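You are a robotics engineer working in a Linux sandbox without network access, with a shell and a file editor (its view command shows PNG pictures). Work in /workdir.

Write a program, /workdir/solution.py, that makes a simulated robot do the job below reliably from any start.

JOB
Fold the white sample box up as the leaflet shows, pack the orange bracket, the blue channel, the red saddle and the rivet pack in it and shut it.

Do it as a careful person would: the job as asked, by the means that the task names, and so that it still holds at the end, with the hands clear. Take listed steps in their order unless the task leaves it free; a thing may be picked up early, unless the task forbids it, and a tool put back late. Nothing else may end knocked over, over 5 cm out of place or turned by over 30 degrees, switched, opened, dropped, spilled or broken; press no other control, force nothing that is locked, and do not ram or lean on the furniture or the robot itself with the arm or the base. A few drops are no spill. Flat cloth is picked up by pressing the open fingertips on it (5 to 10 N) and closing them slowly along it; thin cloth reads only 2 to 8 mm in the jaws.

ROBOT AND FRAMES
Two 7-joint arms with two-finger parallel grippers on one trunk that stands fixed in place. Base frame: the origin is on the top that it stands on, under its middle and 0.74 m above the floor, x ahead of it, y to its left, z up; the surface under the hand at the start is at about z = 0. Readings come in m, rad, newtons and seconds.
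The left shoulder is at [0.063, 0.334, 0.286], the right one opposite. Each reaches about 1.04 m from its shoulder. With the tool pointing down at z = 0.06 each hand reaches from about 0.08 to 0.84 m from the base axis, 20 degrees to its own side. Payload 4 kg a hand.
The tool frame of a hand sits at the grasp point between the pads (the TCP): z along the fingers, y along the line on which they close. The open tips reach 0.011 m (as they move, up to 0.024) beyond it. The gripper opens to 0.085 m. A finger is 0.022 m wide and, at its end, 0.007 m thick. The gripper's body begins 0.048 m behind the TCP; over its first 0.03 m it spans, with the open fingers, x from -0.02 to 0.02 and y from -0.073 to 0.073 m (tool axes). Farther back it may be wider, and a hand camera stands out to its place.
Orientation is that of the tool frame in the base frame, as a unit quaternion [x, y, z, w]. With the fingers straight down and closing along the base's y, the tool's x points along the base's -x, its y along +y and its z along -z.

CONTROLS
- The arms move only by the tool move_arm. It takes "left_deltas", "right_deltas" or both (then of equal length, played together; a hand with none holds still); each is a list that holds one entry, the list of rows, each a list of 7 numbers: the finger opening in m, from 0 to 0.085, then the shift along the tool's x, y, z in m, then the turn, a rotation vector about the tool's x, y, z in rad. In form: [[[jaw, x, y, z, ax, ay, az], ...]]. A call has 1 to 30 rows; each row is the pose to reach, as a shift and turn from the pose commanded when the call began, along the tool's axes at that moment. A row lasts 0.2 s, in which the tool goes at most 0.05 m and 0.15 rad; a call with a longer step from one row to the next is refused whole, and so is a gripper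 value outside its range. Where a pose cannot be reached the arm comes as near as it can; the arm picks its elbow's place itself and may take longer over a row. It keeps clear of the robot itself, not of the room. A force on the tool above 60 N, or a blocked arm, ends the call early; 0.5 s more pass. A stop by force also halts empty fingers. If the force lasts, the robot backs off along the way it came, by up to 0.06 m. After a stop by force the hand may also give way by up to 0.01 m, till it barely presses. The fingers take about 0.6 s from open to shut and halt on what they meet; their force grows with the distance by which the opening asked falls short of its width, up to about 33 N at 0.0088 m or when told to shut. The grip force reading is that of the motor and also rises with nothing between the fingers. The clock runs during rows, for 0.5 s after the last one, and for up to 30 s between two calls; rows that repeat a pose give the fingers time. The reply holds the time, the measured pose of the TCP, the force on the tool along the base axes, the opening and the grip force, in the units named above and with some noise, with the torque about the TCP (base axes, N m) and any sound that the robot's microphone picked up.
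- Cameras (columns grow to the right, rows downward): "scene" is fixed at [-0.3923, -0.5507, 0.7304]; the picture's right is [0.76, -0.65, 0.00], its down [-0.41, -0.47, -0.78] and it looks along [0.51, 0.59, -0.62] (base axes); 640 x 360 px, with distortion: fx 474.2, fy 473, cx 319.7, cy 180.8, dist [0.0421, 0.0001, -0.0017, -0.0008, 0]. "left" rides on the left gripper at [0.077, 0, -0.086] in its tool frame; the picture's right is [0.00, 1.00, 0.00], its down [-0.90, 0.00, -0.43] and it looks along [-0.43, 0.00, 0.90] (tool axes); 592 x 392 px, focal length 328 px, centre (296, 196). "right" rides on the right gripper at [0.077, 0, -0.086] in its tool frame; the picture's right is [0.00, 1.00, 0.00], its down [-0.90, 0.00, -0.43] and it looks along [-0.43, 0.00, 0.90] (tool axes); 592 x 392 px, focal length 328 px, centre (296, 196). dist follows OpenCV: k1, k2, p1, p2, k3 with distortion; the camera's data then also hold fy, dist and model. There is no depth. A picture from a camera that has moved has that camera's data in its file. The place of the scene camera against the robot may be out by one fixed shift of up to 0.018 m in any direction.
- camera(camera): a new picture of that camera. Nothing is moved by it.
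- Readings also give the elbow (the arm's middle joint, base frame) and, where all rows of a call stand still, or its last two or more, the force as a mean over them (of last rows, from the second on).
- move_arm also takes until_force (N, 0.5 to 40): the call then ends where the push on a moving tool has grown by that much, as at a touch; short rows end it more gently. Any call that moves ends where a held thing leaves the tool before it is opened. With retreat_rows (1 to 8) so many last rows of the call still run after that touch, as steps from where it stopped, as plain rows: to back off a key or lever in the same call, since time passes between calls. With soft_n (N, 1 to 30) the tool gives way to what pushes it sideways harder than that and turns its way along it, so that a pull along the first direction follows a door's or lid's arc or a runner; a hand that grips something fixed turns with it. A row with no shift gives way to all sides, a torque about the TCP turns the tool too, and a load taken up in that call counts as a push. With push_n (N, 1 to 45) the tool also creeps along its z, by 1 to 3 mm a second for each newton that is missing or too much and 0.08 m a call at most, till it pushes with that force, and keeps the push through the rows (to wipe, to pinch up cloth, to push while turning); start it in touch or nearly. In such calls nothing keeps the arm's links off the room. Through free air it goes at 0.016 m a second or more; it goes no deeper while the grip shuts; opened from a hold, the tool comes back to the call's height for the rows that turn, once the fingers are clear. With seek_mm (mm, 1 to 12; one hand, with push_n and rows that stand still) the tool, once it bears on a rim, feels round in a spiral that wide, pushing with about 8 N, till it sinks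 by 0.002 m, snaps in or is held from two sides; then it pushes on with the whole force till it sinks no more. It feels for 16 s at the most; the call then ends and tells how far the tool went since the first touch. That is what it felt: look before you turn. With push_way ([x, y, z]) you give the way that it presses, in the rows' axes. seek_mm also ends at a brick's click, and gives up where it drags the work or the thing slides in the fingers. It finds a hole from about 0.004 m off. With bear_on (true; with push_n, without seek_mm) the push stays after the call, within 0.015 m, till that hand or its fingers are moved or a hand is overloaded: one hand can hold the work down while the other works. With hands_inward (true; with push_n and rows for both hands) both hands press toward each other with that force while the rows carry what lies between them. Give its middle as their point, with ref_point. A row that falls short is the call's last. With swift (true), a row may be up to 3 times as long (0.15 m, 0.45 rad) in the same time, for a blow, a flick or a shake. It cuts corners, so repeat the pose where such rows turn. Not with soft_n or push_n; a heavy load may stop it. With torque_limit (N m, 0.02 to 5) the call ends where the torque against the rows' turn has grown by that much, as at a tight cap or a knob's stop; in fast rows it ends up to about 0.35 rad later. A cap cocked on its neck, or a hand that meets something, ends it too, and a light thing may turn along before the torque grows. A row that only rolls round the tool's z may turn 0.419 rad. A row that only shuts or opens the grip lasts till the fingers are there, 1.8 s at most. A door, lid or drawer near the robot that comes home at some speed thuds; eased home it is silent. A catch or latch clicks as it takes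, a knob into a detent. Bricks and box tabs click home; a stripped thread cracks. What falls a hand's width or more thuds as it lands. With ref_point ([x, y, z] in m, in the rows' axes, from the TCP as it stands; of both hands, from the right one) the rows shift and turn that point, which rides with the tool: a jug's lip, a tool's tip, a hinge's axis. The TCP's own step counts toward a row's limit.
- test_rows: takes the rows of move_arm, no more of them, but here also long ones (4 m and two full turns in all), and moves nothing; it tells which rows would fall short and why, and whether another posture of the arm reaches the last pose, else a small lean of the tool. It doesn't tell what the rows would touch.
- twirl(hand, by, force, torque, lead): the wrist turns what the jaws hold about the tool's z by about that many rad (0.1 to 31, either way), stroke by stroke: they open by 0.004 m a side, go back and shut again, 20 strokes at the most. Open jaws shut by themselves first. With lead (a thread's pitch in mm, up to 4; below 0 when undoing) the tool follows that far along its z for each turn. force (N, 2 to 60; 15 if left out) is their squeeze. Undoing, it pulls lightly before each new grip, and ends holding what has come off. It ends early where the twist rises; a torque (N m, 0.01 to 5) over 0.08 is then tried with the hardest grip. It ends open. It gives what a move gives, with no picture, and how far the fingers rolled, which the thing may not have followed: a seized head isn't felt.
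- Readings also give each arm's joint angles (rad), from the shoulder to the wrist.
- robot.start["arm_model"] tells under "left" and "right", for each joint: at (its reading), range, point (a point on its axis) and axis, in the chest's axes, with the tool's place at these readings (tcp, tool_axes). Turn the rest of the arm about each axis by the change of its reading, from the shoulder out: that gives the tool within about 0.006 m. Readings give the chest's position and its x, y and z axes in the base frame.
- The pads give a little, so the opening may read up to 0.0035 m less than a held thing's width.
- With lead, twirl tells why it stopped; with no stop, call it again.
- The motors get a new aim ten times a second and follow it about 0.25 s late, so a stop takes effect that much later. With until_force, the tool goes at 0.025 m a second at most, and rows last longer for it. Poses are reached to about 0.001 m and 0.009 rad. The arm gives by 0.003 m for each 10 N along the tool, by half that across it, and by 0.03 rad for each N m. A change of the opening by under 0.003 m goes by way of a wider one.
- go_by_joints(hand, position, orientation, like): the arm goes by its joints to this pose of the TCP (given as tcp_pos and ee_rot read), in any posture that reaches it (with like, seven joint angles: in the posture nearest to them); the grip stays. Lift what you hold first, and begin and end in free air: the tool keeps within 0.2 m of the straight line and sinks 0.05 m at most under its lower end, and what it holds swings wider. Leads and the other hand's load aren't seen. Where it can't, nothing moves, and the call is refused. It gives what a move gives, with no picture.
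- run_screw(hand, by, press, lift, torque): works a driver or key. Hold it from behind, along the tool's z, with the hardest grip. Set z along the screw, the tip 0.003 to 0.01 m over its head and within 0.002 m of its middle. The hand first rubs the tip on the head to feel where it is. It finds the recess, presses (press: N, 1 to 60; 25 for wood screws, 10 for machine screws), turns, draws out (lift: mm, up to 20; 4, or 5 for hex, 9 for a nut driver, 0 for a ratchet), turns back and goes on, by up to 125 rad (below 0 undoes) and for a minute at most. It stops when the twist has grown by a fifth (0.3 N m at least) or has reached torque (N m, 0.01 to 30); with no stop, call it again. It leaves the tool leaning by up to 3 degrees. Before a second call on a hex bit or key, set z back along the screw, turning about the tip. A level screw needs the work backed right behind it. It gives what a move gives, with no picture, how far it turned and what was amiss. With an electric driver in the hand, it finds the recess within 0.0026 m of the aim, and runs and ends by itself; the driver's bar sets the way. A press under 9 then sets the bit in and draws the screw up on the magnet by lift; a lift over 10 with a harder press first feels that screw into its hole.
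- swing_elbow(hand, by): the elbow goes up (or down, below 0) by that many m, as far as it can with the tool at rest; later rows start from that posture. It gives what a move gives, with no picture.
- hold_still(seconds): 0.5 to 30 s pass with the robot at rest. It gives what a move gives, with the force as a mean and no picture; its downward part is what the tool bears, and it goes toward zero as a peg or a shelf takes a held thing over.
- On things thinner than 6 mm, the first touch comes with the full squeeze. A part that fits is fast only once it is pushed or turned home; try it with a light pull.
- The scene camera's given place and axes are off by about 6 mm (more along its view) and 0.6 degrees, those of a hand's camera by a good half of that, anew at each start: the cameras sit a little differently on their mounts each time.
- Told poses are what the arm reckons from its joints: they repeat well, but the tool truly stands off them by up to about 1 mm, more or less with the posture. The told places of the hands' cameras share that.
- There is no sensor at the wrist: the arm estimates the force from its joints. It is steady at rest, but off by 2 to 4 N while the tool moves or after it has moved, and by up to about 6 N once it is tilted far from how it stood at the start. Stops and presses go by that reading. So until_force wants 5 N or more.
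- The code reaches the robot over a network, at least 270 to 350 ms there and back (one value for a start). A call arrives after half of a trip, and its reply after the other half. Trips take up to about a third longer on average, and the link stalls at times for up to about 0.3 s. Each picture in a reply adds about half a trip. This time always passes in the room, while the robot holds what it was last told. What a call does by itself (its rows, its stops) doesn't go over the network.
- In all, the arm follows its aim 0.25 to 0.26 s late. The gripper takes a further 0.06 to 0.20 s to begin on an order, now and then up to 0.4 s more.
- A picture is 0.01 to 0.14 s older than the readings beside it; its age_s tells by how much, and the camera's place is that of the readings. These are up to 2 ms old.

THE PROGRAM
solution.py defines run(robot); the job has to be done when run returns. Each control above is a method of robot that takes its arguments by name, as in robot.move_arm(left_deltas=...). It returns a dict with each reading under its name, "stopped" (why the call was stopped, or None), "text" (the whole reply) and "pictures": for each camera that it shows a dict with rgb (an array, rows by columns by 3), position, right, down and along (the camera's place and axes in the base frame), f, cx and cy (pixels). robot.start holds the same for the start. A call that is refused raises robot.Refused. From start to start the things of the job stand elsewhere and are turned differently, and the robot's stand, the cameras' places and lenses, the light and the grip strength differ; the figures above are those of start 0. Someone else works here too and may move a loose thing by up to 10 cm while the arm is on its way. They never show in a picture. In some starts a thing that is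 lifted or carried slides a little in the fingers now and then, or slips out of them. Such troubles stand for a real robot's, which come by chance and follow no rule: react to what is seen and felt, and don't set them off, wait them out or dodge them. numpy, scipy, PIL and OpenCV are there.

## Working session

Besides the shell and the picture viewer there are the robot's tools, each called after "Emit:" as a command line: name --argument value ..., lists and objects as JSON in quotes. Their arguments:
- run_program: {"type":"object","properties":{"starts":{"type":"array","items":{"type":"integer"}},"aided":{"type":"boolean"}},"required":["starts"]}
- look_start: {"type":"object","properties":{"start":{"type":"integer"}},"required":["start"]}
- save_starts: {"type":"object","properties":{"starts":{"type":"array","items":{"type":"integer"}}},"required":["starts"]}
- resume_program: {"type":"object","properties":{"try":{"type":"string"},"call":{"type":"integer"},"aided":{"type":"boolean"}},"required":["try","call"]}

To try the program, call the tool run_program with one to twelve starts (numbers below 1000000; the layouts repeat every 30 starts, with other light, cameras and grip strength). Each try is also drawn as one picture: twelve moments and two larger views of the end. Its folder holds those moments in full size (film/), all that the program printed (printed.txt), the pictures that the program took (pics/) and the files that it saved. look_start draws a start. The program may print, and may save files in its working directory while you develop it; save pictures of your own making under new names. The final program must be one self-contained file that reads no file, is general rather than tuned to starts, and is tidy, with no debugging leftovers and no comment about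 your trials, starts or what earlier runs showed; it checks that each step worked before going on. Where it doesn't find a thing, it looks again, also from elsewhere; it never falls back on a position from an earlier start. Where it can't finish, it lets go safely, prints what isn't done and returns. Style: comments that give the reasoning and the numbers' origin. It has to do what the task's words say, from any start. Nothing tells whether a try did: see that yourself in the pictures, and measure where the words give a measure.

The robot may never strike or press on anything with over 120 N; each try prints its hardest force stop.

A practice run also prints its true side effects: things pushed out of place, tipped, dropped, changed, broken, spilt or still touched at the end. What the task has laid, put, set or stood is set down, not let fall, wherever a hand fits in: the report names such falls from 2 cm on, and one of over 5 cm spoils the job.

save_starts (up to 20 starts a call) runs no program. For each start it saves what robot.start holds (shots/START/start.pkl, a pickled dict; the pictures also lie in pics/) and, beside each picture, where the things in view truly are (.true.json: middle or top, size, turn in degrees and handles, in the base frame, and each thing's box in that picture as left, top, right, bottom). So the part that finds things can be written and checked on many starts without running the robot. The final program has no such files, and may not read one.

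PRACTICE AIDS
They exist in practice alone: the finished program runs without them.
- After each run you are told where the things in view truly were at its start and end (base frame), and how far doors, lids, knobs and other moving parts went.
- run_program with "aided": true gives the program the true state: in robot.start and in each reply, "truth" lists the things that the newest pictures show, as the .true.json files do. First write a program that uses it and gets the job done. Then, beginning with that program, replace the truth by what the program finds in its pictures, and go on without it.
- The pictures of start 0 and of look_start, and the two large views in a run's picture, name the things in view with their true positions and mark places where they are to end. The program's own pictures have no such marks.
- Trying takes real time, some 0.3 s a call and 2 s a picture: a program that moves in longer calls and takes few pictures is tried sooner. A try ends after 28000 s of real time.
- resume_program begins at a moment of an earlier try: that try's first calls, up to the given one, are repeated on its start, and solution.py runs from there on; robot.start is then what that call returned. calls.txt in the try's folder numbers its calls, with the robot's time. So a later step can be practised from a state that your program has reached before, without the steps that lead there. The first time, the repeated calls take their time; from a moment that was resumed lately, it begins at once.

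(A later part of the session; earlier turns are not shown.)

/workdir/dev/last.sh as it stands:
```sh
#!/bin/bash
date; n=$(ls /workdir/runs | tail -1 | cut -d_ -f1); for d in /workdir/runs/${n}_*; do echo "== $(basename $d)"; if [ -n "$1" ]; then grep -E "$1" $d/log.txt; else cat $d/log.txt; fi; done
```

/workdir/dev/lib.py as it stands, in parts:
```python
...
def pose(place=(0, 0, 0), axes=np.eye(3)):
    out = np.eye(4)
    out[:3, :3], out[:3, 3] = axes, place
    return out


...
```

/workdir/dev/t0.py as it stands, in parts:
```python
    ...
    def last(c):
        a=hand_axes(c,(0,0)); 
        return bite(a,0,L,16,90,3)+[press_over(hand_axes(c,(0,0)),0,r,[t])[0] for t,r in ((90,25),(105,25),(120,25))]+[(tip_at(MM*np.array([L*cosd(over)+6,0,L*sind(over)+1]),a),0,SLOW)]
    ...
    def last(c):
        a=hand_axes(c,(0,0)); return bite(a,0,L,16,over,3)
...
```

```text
truly, parts that move: white sample box inner wall turns from 90 (shut) to 0 (open) degrees: 0 at the start, 0 to 125.7 on the way, 92.3 at the end; white sample box wall top turns from 90 (shut) to 0 (open) degrees: -0 at the start, -0 to 89.3 on the way, 86.7 at the end; white sample box front wall turns from 90 (shut) to 0 (open) degrees: -0 at the start, -0 to 90.7 on the way, 89.2 at the end; white sample box left front ear turns from 90 (shut) to 0 (open) degrees: 0 at the start, -33.1 to 150.3 on the way, 89.5 at the end; white sample box right front ear turns from 90 (shut) to 0 (open) degrees: 0 at the start, -40.6 to 156 on the way, 89.5 at the end; white sample box back wall turns from 90 (shut) to 0 (open) degrees: -0 at the start, -0.5 to 90.7 on the way, 89.7 at the end; white sample box lid turns from 90 (shut) to 0 (open) degrees: -0 at the start, -0.1 to 92.5 on the way, 92.5 at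 the end; white sample box left back ear turns from 90 (shut) to 0 (open) degrees: 0 at the start, -33 to 156.3 on the way, 89.5 at the end

start 51: the program ran to its end; ended at 1889 s after 670 calls; force stops 0; side effects: none; picture: runs/078_start51/film.png
truly, at the start (base frame, m): white sample box middle [0.16, 0.093, 0.002], turned 70.0 degrees; orange bracket middle [0.187, -0.194, 0.014], turned -172.0 degrees; white sample box inside top [0.158, 0.094, 0.003], turned 70.0 degrees; blue channel middle [0.103, -0.145, 0.012], turned 146.0 degrees; red saddle middle [0.21, 0.373, 0.012], turned 45.0 degrees; rivet pack middle [0.009, -0.14, 0.012], turned -45.0 degrees; white sample box right front ear middle [0.275, 0.175, 0.002], turned to 0.0 degrees (shut 90.0, open 0.0); white sample box inner wall middle [0.276, 0.051, 0.002], turned to 0.0 degrees (shut 90.0, open 0.0); white sample box wall top middle [0.255, 0.059, 0.002], turned to -0.0 degrees (shut 90.0, open 0.0); white sample box front wall middle [0.234, 0.067, 0.002], turned to -0.0 degrees (shut 90.0, open 0.0); white sample box right side middle [0.2, 0.203, 0.002], turned to 0.0 degrees (shut 90.0, open 0.0); white sample box left front ear middle [0.195, -0.043, 0.002], turned to 0.0 degrees (shut 90.0, open 0.0); white sample box right back ear middle [0.126, 0.229, 0.002], turned to 0.0 degrees (shut 90.0, open 0.0); white sample box left side middle [0.12, -0.016, 0.002], turned to 0.0 degrees (shut 90.0, open 0.0)
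truly, at the end (base frame, m): white sample box inside top [0.219, -0.082, 0.003], turned 15.0 degrees; white sample box wall top middle [0.234, -0.137, 0.041], turned to 84.3 degrees (shut 90.0, open 0.0); white sample box front wall middle [0.235, -0.141, 0.021], turned to 89.2 degrees (shut 90.0, open 0.0); white sample box inner wall middle [0.233, -0.134, 0.022], turned to 94.6 degrees (shut 90.0, open 0.0); white sample box lid flap middle [0.232, -0.13, 0.023], turned to 88.1 degrees (shut 90.0, open 0.0); white sample box right lid wing middle [0.308, -0.056, 0.025], turned to 90.0 degrees (shut 90.0, open 0.0); white sample box right side middle [0.313, -0.058, 0.021], turned to 89.5 degrees (shut 90.0, open 0.0); white sample box lid middle [0.218, -0.078, 0.039], turned to 91.9 degrees (shut 90.0, open 0.0); white sample box back wall middle [0.204, -0.026, 0.021], turned to 89.5 degrees (shut 90.0, open 0.0); white sample box left side middle [0.126, -0.108, 0.021], turned to 89.0 degrees (shut 90.0, open 0.0)
truly, parts that move: white sample box right front ear turns from 90 (shut) to 0 (open) degrees: 0 at the start, -37.6 to 155.1 on the way, 89.5 at the end; white sample box inner wall turns from 90 (shut) to 0 (open) degrees: 0 at the start, -2.1 to 125.6 on the way, 94.6 at the end; white sample box wall top turns from 90 (shut) to 0 (open) degrees: -0 at the start, -1.9 to 87.2 on the way, 84.3 at the end; white sample box front wall turns from 90 (shut) to 0 (open) degrees: -0 at the start, -1 to 90.7 on the way, 89.2 at the end; white sample box right side turns from 90 (shut) to 0 (open) degrees: 0 at the start, -0.9 to 148.7 on the way, 89.5 at the end; white sample box left front ear turns from 90 (shut) to 0 (open) degrees: 0 at the start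, -39.6 to 150.3 on the way, 89.5 at the end; white sample box right back ear turns from 90 (shut) to 0 (open) degrees: 0 at the start, -37.5 to 149.2 on the way, 89.5 at the end; white sample box left side turns from 90 (shut) to 0 (open) degrees: 0 at the start, 0 to 149 on the way, 89 at the end

start 58: the program ran to its end; ended at 1284 s after 481 calls; force stops 0; side effects: none; picture: runs/078_start58/film.png
truly, at the start (base frame, m): white sample box middle [0.168, 0.119, 0.002], turned 101.0 degrees; orange bracket middle [0.172, -0.196, 0.014], turned 100.0 degrees; white sample box inside top [0.166, 0.118, 0.003], turned 101.0 degrees; blue channel middle [0.194, -0.077, 0.012], turned 142.0 degrees; red saddle middle [0.155, 0.316, 0.012], turned 87.0 degrees; rivet pack middle [0.065, -0.177, 0.012], turned 23.0 degrees; white sample box left front ear middle [0.269, 0.02, 0.002], turned to 0.0 degrees (shut 90.0, open 0.0); white sample box left side middle [0.19, 0.005, 0.002], turned to 0.0 degrees (shut 90.0, open 0.0); white sample box right front ear middle [0.224, 0.248, 0.002], turned to 0.0 degrees (shut 90.0, open 0.0); white sample box inner wall middle [0.289, 0.143, 0.002], turned to 0.0 degrees (shut 90.0, open 0.0); white sample box wall top middle [0.267, 0.138, 0.002], turned to -0.0 degrees (shut 90.0, open 0.0); white sample box front wall middle [0.245, 0.134, 0.002], turned to -0.0 degrees (shut 90.0, open 0.0); white sample box left back ear middle [0.114, -0.01, 0.002], turned to 0.0 degrees (shut 90.0, open 0.0)
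truly, at the end (base frame, m): white sample box middle [0.219, -0.083, 0.002], turned 15.0 degrees; white sample box inside top [0.219, -0.082, 0.003], turned 15.0 degrees; white sample box wall top middle [0.233, -0.137, 0.041], turned to 84.4 degrees (shut 90.0, open 0.0); white sample box front wall middle [0.234, -0.141, 0.021], turned to 89.2 degrees (shut 90.0, open 0.0); white sample box inner wall middle [0.232, -0.134, 0.022], turned to 94.6 degrees (shut 90.0, open 0.0); white sample box lid flap middle [0.232, -0.13, 0.02], turned to 87.4 degrees (shut 90.0, open 0.0); white sample box right lid wing middle [0.307, -0.056, 0.024], turned to 90.8 degrees (shut 90.0, open 0.0); white sample box right side middle [0.312, -0.058, 0.021], turned to 89.3 degrees (shut 90.0, open 0.0); white sample box lid middle [0.218, -0.078, 0.038], turned to 92.8 degrees (shut 90.0, open 0.0); white sample box back wall middle [0.204, -0.026, 0.021], turned to 90.0 degrees (shut 90.0, open 0.0); white sample box left side middle [0.126, -0.108, 0.021], turned to 89.3 degrees (shut 90.0, open 0.0)
truly, parts that move: white sample box left front ear turns from 90 (shut) to 0 (open) degrees: 0 at the start, -39.4 to 150.8 on the way, 89.5 at the end; white sample box left side turns from 90 (shut) to 0 (open) degrees: 0 at the start, 0 to 148.8 on the way, 89.3 at the end; white sample box right front ear turns from 90 (shut) to 0 (open) degrees: 0 at the start, -37.9 to 153.9 on the way, 89.5 at the end; white sample box inner wall turns from 90 (shut) to 0 (open) degrees: 0 at the start, 0 to 126.1 on the way, 94.6 at the end; white sample box wall top turns from 90 (shut) to 0 (open) degrees: -0 at the start, -0 to 88.2 on the way, 84.4 at the end; white sample box front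 wall turns from 90 (shut) to 0 (open) degrees: -0 at the start, -0 to 90.7 on the way, 89.2 at the end; white sample box left back ear turns from 90 (shut) to 0 (open) degrees: 0 at the start, -39.4 to 156.1 on the way, 89.5 at the end; white sample box back wall turns from 90 (shut) to 0 (open) degrees: -0 at the start, -0.8 to 90.7 on the way, 90 at the end

start 38: the program ran to its end; ended at 1577 s after 558 calls; force stops 0; side effects: none; picture: runs/078_start38/film.png
truly, at the start (base frame, m): white sample box middle [0.118, -0.167, 0.002], turned -92.0 degrees; orange bracket middle [0.319, 0.161, 0.014], turned -180.0 degrees; white sample box inside top [0.119, -0.167, 0.003], turned -92.0 degrees; blue channel middle [0.314, 0.245, 0.012], turned -95.0 degrees; rivet pack middle [0.272, 0.076, 0.012], turned 84.0 degrees; leaflet middle [0.481, -0.141, 0.133], turned -101.0 degrees; white sample box lid flap middle [0.339, -0.174, 0.002], turned to 0.0 degrees (shut 90.0, open 0.0); white sample box right lid wing middle [0.269, -0.278, 0.002], turned to 0.0 degrees (shut 90.0, open 0.0); white sample box lid middle [0.27, -0.172, 0.002], turned to -0.0 degrees (shut 90.0, open 0.0); white sample box left lid wing middle [0.276, -0.066, 0.002], turned to 0.0 degrees (shut 90.0, open 0.0); white sample box back wall middle [0.196, -0.169, 0.002], turned to -0.0 degrees (shut 90.0, open 0.0); white sample box left back ear middle [0.2, -0.054, 0.002], turned to 0.0 degrees (shut 90.0, open 0.0); white sample box right side middle [0.114, -0.283, 0.002], turned to 0.0 degrees (shut 90.0, open 0.0); white sample box left side middle [0.122, -0.051, 0.002], turned to 0.0 degrees (shut 90.0, open 0.0)
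truly, at the end (base frame, m): white sample box inside top [0.219, -0.082, 0.003], turned 15.0 degrees; leaflet middle [0.489, -0.142, 0.133], turned -103.0 degrees; white sample box wall top middle [0.234, -0.138, 0.041], turned to 84.9 degrees (shut 90.0, open 0.0); white sample box front wall middle [0.235, -0.141, 0.021], turned to 89.2 degrees (shut 90.0, open 0.0); white sample box inner wall middle [0.233, -0.135, 0.022], turned to 94.0 degrees (shut 90.0, open 0.0); white sample box lid flap middle [0.232, -0.131, 0.021], turned to 87.3 degrees (shut 90.0, open 0.0); white sample box right lid wing middle [0.307, -0.057, 0.024], turned to 90.9 degrees (shut 90.0, open 0.0); white sample box right side middle [0.313, -0.059, 0.021], turned to 89.4 degrees (shut 90.0, open 0.0); white sample box lid middle [0.218, -0.079, 0.039], turned to 92.7 degrees (shut 90.0, open 0.0); white sample box back wall middle [0.204, -0.027, 0.021], turned to 89.3 degrees (shut 90.0, open 0.0); duct tape middle [0.54, 0.37, 0.024], turned -90.0 degrees; white sample box left lid wing middle [0.13, -0.104, 0.024], turned to 89.9 degrees (shut 90.0, open 0.0); white sample box left side middle [0.126, -0.109, 0.021], turned to 89.1 degrees (shut 90.0, open 0.0)
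truly, parts that move: white sample box lid flap turns from 90 (shut) to 0 (open) degrees: 0 at the start, 0 to 105.6 on the way, 87.3 at the end; white sample box right lid wing turns from 90 (shut) to 0 (open) degrees: 0 at the start, 0 to 159.9 on the way, 90.9 at the end; white sample box lid turns from 90 (shut) to 0 (open) degrees: -0 at the start, -0.1 to 92.7 on the way, 92.7 at the end; white sample box left lid wing turns from 90 (shut) to 0 (open) degrees: 0 at the start, 0 to 158.4 on the way, 89.9 at the end; white sample box back wall turns from 90 (shut) to 0 (open) degrees: -0 at the start, -0.3 to 90.7 on the way, 89.3 at the end; white sample box left back ear turns from 90 (shut) to 0 (open) degrees: 0 at the start, -35.2 to 157.4 on the way, 89.4 at the end; white sample box right side turns from 90 (shut) to 0 (open) degrees: 0 at the start, 0 to 148.4 on the way, 89.4 at the end; white sample box left side turns from 90 (shut) to 0 (open) degrees: 0 at the start, 0 to 148.2 on the way, 89.1 at the end

start 40: the program ran to its end; ended at 1688 s after 606 calls; force stops 0; side effects: none; picture: runs/078_start40/film.png
truly, at the start (base frame, m): white sample box middle [0.163, -0.055, 0.002], turned -77.0 degrees; orange bracket middle [0.139, 0.251, 0.014], turned 177.0 degrees; white sample box inside top [0.164, -0.054, 0.003], turned -77.0 degrees; blue channel middle [0.276, 0.199, 0.012], turned -124.0 degrees; red saddle middle [0.118, -0.228, 0.012], turned -111.0 degrees; rivet pack middle [0.298, 0.352, 0.012], turned 84.0 degrees; leaflet middle [0.506, -0.095, 0.133], turned -87.0 degrees; white sample box lid flap middle [0.378, -0.005, 0.002], turned to 0.0 degrees (shut 90.0, open 0.0); white sample box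 lid middle [0.311, -0.021, 0.002], turned to -0.0 degrees (shut 90.0, open 0.0); white sample box left lid wing middle [0.29, 0.083, 0.002], turned to 0.0 degrees (shut 90.0, open 0.0); white sample box right lid wing middle [0.337, -0.124, 0.002], turned to 0.0 degrees (shut 90.0, open 0.0); white sample box back wall middle [0.239, -0.037, 0.002], turned to -0.0 degrees (shut 90.0, open 0.0); white sample box left back ear middle [0.213, 0.076, 0.002], turned to 0.0 degrees (shut 90.0, open 0.0); white sample box right back ear middle [0.264, -0.15, 0.002], turned to 0.0 degrees (shut 90.0, open 0.0); duct tape middle [0.54, 0.47, 0.024], turned -90.0 degrees; white sample box left side middle [0.137, 0.059, 0.002], turned to 0.0 degrees (shut 90.0, open 0.0)
truly, at the end (base frame, m): white sample box inside top [0.219, -0.082, 0.003], turned 15.0 degrees; leaflet middle [0.507, -0.094, 0.133], turned -87.0 degrees; white sample box wall top middle [0.234, -0.138, 0.041], turned to 82.9 degrees (shut 90.0, open 0.0); white sample box front wall middle [0.235, -0.141, 0.021], turned to 89.2 degrees (shut 90.0, open 0.0); white sample box inner wall middle [0.233, -0.134, 0.022], turned to 96.0 degrees (shut 90.0, open 0.0); white sample box lid flap middle [0.232, -0.131, 0.023], turned to 88.2 degrees (shut 90.0, open 0.0); white sample box right lid wing middle [0.308, -0.057, 0.025], turned to 89.8 degrees (shut 90.0, open 0.0); white sample box right side middle [0.313, -0.059, 0.021], turned to 89.4 degrees (shut 90.0, open 0.0); white sample box lid middle [0.218, -0.078, 0.04], turned to 91.7 degrees (shut 90.0, open 0.0); white sample box back wall middle [0.204, -0.026, 0.021], turned to 89.2 degrees (shut 90.0, open 0.0); white sample box left lid wing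 middle [0.13, -0.104, 0.025], turned to 90.3 degrees (shut 90.0, open 0.0); white sample box left side middle [0.126, -0.109, 0.021], turned to 89.0 degrees (shut 90.0, open 0.0); duct tape middle [0.54, 0.47, 0.024], turned -90.0 degrees
truly, parts that move: white sample box lid flap turns from 90 (shut) to 0 (open) degrees: 0 at the start, 0 to 109.1 on the way, 88.2 at the end; white sample box lid turns from 90 (shut) to 0 (open) degrees: -0 at the start, -0.2 to 91.7 on the way, 91.7 at the end; white sample box left lid wing turns from 90 (shut) to 0 (open) degrees: 0 at the start, 0 to 158.6 on the way, 90.3 at the end; white sample box right lid wing turns from 90 (shut) to 0 (open) degrees: 0 at the start, 0 to 157.9 on the way, 89.8 at the end; white sample box back wall turns from 90 (shut) to 0 (open) degrees: -0 at the start, -0.6 to 90.7 on the way, 89.2 at the end; white sample box left back ear turns from 90 (shut) to 0 (open) degrees: 0 at the start, -33.4 to 156.3 on the way, 89.4 at the end; white sample box right back ear turns from 90 (shut) to 0 (open) degrees: 0 at the start, -34.2 to 152.1 on the way, 89.4 at the end; white sample box left side turns from 90 (shut) to 0 (open) degrees: 0 at the start, 0 to 147.5 on the way, 89 at the end

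start 41: the program ran to its end; ended at 1619 s after 576 calls; force stops 1, the hardest at 60 N; side effects: none; picture: runs/078_start41/film.png
truly, at the start (base frame, m): white sample box middle [0.139, -0.023, 0.002], turned -82.0 degrees; orange bracket middle [0.193, 0.386, 0.014], turned 64.0 degrees; white sample box inside top [0.14, -0.022, 0.003], turned -82.0 degrees; blue channel middle [0.098, 0.212, 0.012], turned -117.0 degrees; red saddle middle [0.084, -0.225, 0.012], turned -57.0 degrees; rivet pack middle [0.194, 0.218, 0.012], turned 172.0 degrees; leaflet middle [0.497, -0.08, 0.133], turned -93.0 degrees; duct tape middle [0.54, 0.47, 0.024], turned -90.0 degrees; white sample box lid flap middle [0.358, 0.01, 0.002], turned to 0.0 degrees (shut 90.0, open 0.0); white sample box lid middle [0.289, 0.0, 0.002], turned to -0.0 degrees (shut 90.0, open 0.0); white sample box left lid wing middle [0.276, 0.105, 0.002], turned to 0.0 degrees (shut 90.0, open 0.0); white sample box right lid wing middle [0.307, -0.105, 0.002], turned to 0.0 degrees (shut 90.0, open 0.0); white sample box back wall middle [0.217, -0.011, 0.002], turned to -0.0 degrees (shut 90.0, open 0.0); white sample box left back ear middle [0.199, 0.103, 0.002], turned to 0.0 degrees (shut 90.0, open 0.0); white sample box right back ear middle [0.233, -0.126, 0.002], turned to 0.0 degrees (shut 90.0, open 0.0); white sample box left side middle [0.122, 0.092, 0.002], turned to 0.0 degrees (shut 90.0, open 0.0)
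truly, at the end (base frame, m): white sample box inside top [0.219, -0.082, 0.003], turned 15.0 degrees; leaflet middle [0.511, -0.081, 0.133], turned -95.0 degrees; white sample box wall top middle [0.234, -0.138, 0.041], turned to 83.3 degrees (shut 90.0, open 0.0); white sample box front wall middle [0.235, -0.141, 0.021], turned to 89.2 degrees (shut 90.0, open 0.0); white sample box inner wall middle [0.233, -0.134, 0.022], turned to 95.6 degrees (shut 90.0, open 0.0); white sample box lid flap middle [0.232, -0.131, 0.021], turned to 86.6 degrees (shut 90.0, open 0.0); white sample box right lid wing middle [0.308, -0.057, 0.024], turned to 90.1 degrees (shut 90.0, open 0.0); white sample box right side middle [0.313, -0.059, 0.021], turned to 89.5 degrees (shut 90.0, open 0.0); white sample box lid middle [0.218, -0.078, 0.038], turned to 93.3 degrees (shut 90.0, open 0.0); white sample box back wall middle [0.204, -0.026, 0.021], turned to 89.2 degrees (shut 90.0, open 0.0); white sample box left lid wing middle [0.13, -0.104, 0.024], turned to 90.4 degrees (shut 90.0, open 0.0); white sample box left side middle [0.126, -0.108, 0.021], turned to 89.3 degrees (shut 90.0, open 0.0); duct tape middle [0.54, 0.47, 0.024], turned -90.0 degrees
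truly, parts that move: white sample box lid flap turns from 90 (shut) to 0 (open) degrees: 0 at the start, 0 to 106.9 on the way, 86.6 at the end; white sample box lid turns from 90 (shut) to 0 (open) degrees: -0 at the start, -0.1 to 93.3 on the way, 93.3 at the end; white sample box left lid wing turns from 90 (shut) to 0 (open) degrees: 0 at the start, 0 to 159.2 on the way, 90.4 at the end; white sample box right lid wing turns from 90 (shut) to 0 (open) degrees: 0 at the start, -0.3 to 158.2 on the way, 90.1 at the end; white sample box back wall turns from 90 (shut) to 0 (open) degrees: -0 at the start, -0.6 to 90.7 on the way, 89.2 at the end; white sample box left back ear turns from 90 (shut) to 0 (open) degrees: 0 at the start, -27.4 to 158 on the way, 89.4 at the end; white sample box right back ear turns from 90 (shut) to 0 (open) degrees: 0 at the start, -39 to 158 on the way, 89.8 at the end; white sample box left side turns from 90 (shut) to 0 (open) degrees: 0 at the start, 0 to 138.5 on the way, 89.3 at the end
```

```bash
cd /workdir && cat > dev/brief.sh <<'E'
#!/bin/bash
/workdir/dev/last.sh "^[A-Z]|Broke|SOUGHT|Trouble|ease (-|0.[012])|\] [a-zR]|Error|TRAVEL cost ([4-9].|...)$|POST|\) 82" | grep -v "changed by as much\|heard: click,click$" | sed 's/; the commanded pose.*//; s/ LW=.* \[.*\] l e/ l e/' | cut -c1-170 | awk '/^[A-Z]+$/{printf "%s ",$0;n=1;next}{if(n)print "";n=0;print}'
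E
chmod +x dev/brief.sh; dev/brief.sh
```

```text
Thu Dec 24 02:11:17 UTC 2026
== 078_start30
SURVEY 
   [37 move_arm] stopped in row 9 (right hand): the held thing left the tool
Broke off a try: stopped in row 9 (right hand): the held thing left the tool
SIDES EARS FRONT ROLL 
   [293 move_arm] stopped in row 10 (left hand): the arm was blocked (arm near the other arm)
Broke off a try: stopped in row 10 (left hand): the arm was blocked (arm near the other arm)
BACK WINGS PACK SHUT 
  (516) swung BW=91 LID=50 FL=50 l e[0.1,0.3,1.2] F[5,0,2] r e[0.1,-0.1,5.7] F[-3,3,19]
  (521) bent BW=89 LID=60 FL=94 l e[1.3,0.0,1.3] F[5,1,4] r e[-1.5,0.0,-0.7] F[-6,1,0]
  (524) 82 BW=90 LID=79 FL=108 l e[0.9,-0.1,6.1] F[7,0,14] r e[-3.1,0.2,-2.1] F[-7,0,-4]
  (527) off BW=90 LID=86 FL=93 l e[0.1,0.0,1.4] F[2,0,3] r e[-0.1,0.3,-0.2] F[1,1,0]
END 
== 078_start32
SURVEY SIDES EARS FRONT ROLL 
   [361 move_arm] stopped in row 7 (left hand): the arm was blocked (arm near the other arm)
Broke off a try: stopped in row 7 (left hand): the arm was blocked (arm near the other arm)
BACK WINGS PACK SHUT 
  (586) swung BW=91 LID=50 FL=50 l e[-0.4,0.9,1.2] F[1,-1,4] r e[-0.3,-0.1,5.6] F[-3,1,18]
  (591) bent BW=89 LID=60 FL=94 l e[1.4,0.6,1.7] F[4,0,7] r e[-1.4,-0.4,-0.7] F[-5,-2,0]
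  (594) 82 BW=89 LID=81 FL=105 [-0.0, 1.0, 1.0] l e[1.2,1.0,5.2] F[6,0,16] r e[-3.0,0.4,-2.3] F[-9,-2,0]
  (597) off BW=90 LID=87 FL=92 [-0.0, 1.0, 2.0] l e[0.4,0.8,1.2] F[2,0,4] r e[-0.2,-0.1,0.4] F[0,-1,-1]
END 
== 078_start34
SURVEY SIDES EARS FRONT ROLL BACK WINGS PACK SHUT 
  (444) swung BW=91 LID=50 FL=50 l e[-0.1,-0.0,1.2] F[0,2,3] r e[-0.2,-0.1,5.8] F[-5,-1,18]
  (449) bent BW=89 LID=59 FL=94 l e[1.0,0.4,1.8] F[3,1,6] r e[-1.8,-0.2,-0.4] F[-8,-2,1]
  (452) 82 BW=90 LID=78 FL=109 l e[0.8,0.5,6.7] F[6,0,17] r e[-3.1,0.0,-2.3] F[-10,-1,0]
  (455) off BW=90 LID=86 FL=94 l e[-0.3,0.4,1.4] F[0,1,3] r e[0.4,-0.1,0.4] F[-1,-2,0]
END 
== 078_start37
SURVEY SIDES EARS FRONT ROLL BACK WINGS PACK SHUT 
  (399) swung BW=91 LID=50 FL=52 l e[-0.3,0.6,1.0] F[1,0,2] r e[-0.0,-0.1,5.7] F[-3,2,17]
  (404) bent BW=90 LID=58 FL=96 l e[0.6,0.7,2.2] F[3,0,5] r e[-1.4,0.3,-0.6] F[-3,2,0]
  (407) 82 BW=91 LID=77 FL=110 [-1.0, -1.0, 1.0] l e[0.4,0.6,7.1] F[5,0,18] r e[-3.0,0.2,-2.8] F[-7,2,0]
  (410) off BW=90 LID=85 FL=94 [-1.0, -1.0, 2.0] l e[-0.4,0.7,1.5] F[0,0,3] r e[0.1,0.1,0.5] F[1,1,-1]
END 
== 078_start38
SURVEY SIDES EARS FRONT ROLL BACK WINGS PACK SHUT 
  (528) swung BW=91 LID=50 FL=50 l e[0.1,0.4,1.6] F[4,2,1] r e[-0.2,-0.1,5.6] F[-3,2,16]
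  (533) bent BW=89 LID=60 FL=92 l e[1.3,-0.0,1.7] F[5,0,5] r e[-1.9,-0.1,-0.8] F[-4,1,0]
  (536) 82 BW=90 LID=80 FL=104 l e[0.9,0.3,5.7] F[6,1,15] r e[-3.0,-0.3,-2.3] F[-7,1,-4]
  (539) off BW=90 LID=86 FL=93 l e[0.3,-0.0,1.4] F[2,1,3] r e[0.3,-0.1,-0.2] F[0,0,0]
END 
== 078_start40
SURVEY 
Broke off a try: the blue channel is not properly between the fingers
SIDES EARS FRONT ROLL BACK WINGS PACK SHUT 
  (576) swung BW=91 LID=49 FL=51 l e[-0.4,0.3,1.1] F[1,1,4] r e[-0.0,-0.1,5.6] F[0,-1,20]
  (581) bent BW=90 LID=58 FL=93 l e[1.2,0.6,2.3] F[4,0,8] r e[-1.3,-0.0,-0.0] F[-4,-1,3]
  (584) 82 BW=90 LID=78 FL=109 l e[0.5,0.5,6.7] F[5,0,17] r e[-2.8,0.2,-1.8] F[-6,-1,3]
  (587) off BW=90 LID=85 FL=94 l e[-0.2,0.6,1.6] F[0,-1,5] r e[0.4,0.4,0.7] F[2,-1,3]
END 
== 078_start41
SURVEY SIDES 
   [150 move_arm] stopped in row 27 (left hand): the force on the tool passed its limit at 60 N (the readings are from after the stop)
Broke off a try: stopped in row 27 (left hand): the force on the tool passed its limit at 60 N (the readings are from after the stop)
EARS FRONT ROLL 
#319 t940 BOX SOUGHT 230,18,-180 s0.79 e-1.9-0.8+0.0
Broke off a try: the inner wall slipped off the fingers
BACK WINGS PACK 
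   plan l ease 0.27 w7 hNone
SHUT 
  (546) swung BW=91 LID=51 FL=51 l e[-0.3,0.5,0.7] F[3,0,1] r e[-0.1,-0.1,5.6] F[-1,1,19]
  (551) bent BW=89 LID=60 FL=91 l e[1.2,0.4,2.0] F[4,1,3] r e[-2.4,0.2,-0.5] F[-5,0,2]
  (554) 82 BW=90 LID=80 FL=106 [-0.0, 0.0, 1.0] l e[0.3,0.4,5.9] F[6,2,14] r e[-2.9,0.1,-2.0] F[-6,-1,2]
  (557) off BW=90 LID=87 FL=92 [-0.0, 0.0, 2.0] l e[0.2,0.5,1.2] F[3,0,2] r e[0.0,-0.0,-0.1] F[2,-2,-1]
END 
== 078_start42
SURVEY SIDES EARS FRONT 
Trouble: the front wall does not stay up
Trouble: the front wall does not stay up
Trouble: the front wall does not stay up
FAILED 
== 078_start45
SURVEY SIDES EARS FRONT ROLL 
   [456 go_by_joints] REFUSED it found no way there; nothing moved
   [462 go_by_joints] REFUSED it found no way there; nothing moved
Trouble: the box was not found
#497 t1486 BOX SOUGHT 221,-258,114 s0.64  FW=12/41 WT=47/1 IW=114/81 LID=0/27 RS=82/80
Trouble: a part lies in the way of the box
#517 t1595 BOX SOUGHT 221,-259,114 s0.67  IW=107/81
Trouble: a part lies in the way of the box
FAILED 
== 078_start46
SURVEY SIDES EARS FRONT ROLL BACK WINGS PACK 
   [359 move_arm] stopped in row 18 (left hand): the held thing left the tool
Broke off a try: stopped in row 18 (left hand): the held thing left the tool
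SHUT 
  (451) swung BW=91 LID=49 FL=50 l e[0.2,-0.4,1.3] F[2,0,3] r e[-0.6,-0.2,5.7] F[-1,0,15]
  (456) bent BW=90 LID=58 FL=96 l e[1.2,0.2,1.6] F[5,-1,7] r e[-2.0,-0.2,-0.2] F[-3,1,-2]
  (459) 82 BW=91 LID=77 FL=111 [-2.0, 0.0, 1.0] l e[0.7,0.3,7.3] F[8,0,19] r e[-3.4,-0.2,-2.4] F[-9,0,-1]
  (462) off BW=90 LID=86 FL=93 [-2.0, 0.0, 2.0] l e[-0.3,0.2,1.5] F[0,-2,5] r e[-0.3,-0.4,-0.2] F[1,0,-2]
END 
== 078_start51
SURVEY SIDES EARS FRONT 
Trouble: the front wall does not stay up
Trouble: the front wall does not stay up
ROLL 
   plan l ease 0.22 w0 h7
BACK WINGS PACK SHUT 
  (640) swung BW=91 LID=48 FL=50 l e[-0.5,0.1,1.6] F[3,2,4] r e[-0.2,-0.1,5.8] F[0,2,18]
  (645) bent BW=90 LID=58 FL=95 l e[0.6,0.3,2.1] F[4,2,7] r e[-1.8,-0.4,-0.8] F[-3,2,1]
  (648) 82 BW=91 LID=76 FL=111 [-3.0, -0.0, 1.0] l e[0.2,0.4,7.8] F[8,2,19] r e[-3.3,0.3,-2.6] F[-5,1,-1]
  (651) off BW=90 LID=86 FL=94 [-3.0, -0.0, 2.0] l e[-1.0,0.3,1.6] F[2,2,6] r e[-0.0,-0.3,0.1] F[2,3,0]
END 
== 078_start58
SURVEY SIDES EARS FRONT ROLL BACK WINGS PACK SHUT 
  (451) swung BW=91 LID=50 FL=51 l e[0.5,0.1,0.5] F[4,-1,3] r e[-0.1,-0.2,5.6] F[1,0,18]
  (456) bent BW=90 LID=60 FL=97 [-1.0, -0.0, 2.0] l e[1.1,0.3,1.6] F[4,0,8] r e[-1.2,-0.2,-0.6] F[-3,1,-1]
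  (459) 82 BW=91 LID=78 FL=109 [-1.0, -0.0, 1.0] l e[1.1,0.3,7.4] F[8,-1,18] r e[-3.4,-0.3,-2.4] F[-6,-1,0]
  (462) off BW=91 LID=87 FL=93 [-1.0, -0.0, 2.0] l e[-0.0,0.2,1.8] F[2,0,7] r e[0.0,0.0,0.2] F[2,1,0]
END 
```

```bash
cd /workdir && ls && ls dev dev/src && wc -l dev/src/*.py && ls runs | tail -20
```

```text
__pycache__
dev
pics
runs
shots
solution.py
start0
v
dev:
base0.py
boxposes.json
brief.sh
build.sh
dbg.py
fake.py
last.sh
lay.py
lib.py
mont.py
off.py
old
resume.py
sheet.py
src
src_062
src_066
src_073
src_078
state.py
sub.py
t.py
t0.py
t_056.py
t_full.py
tools.py

dev/src:
10_head.py
20_arm.py
30_rig.py
40_box.py
45_sight.py
47_parts.py
50_strokes.py
55_bench.py
60_job.py
   99 dev/src/10_head.py
  137 dev/src/20_arm.py
  261 dev/src/30_rig.py
  138 dev/src/40_box.py
  229 dev/src/45_sight.py
  106 dev/src/47_parts.py
  160 dev/src/50_strokes.py
  376 dev/src/55_bench.py
  333 dev/src/60_job.py
 1839 total
072_start7
073_start1
073_start13
073_start19
074_start1
075_start1
076_start1
077_start1
078_start30
078_start32
078_start34
078_start37
078_start38
078_start40
078_start41
078_start42
078_start45
078_start46
078_start51
078_start58
```

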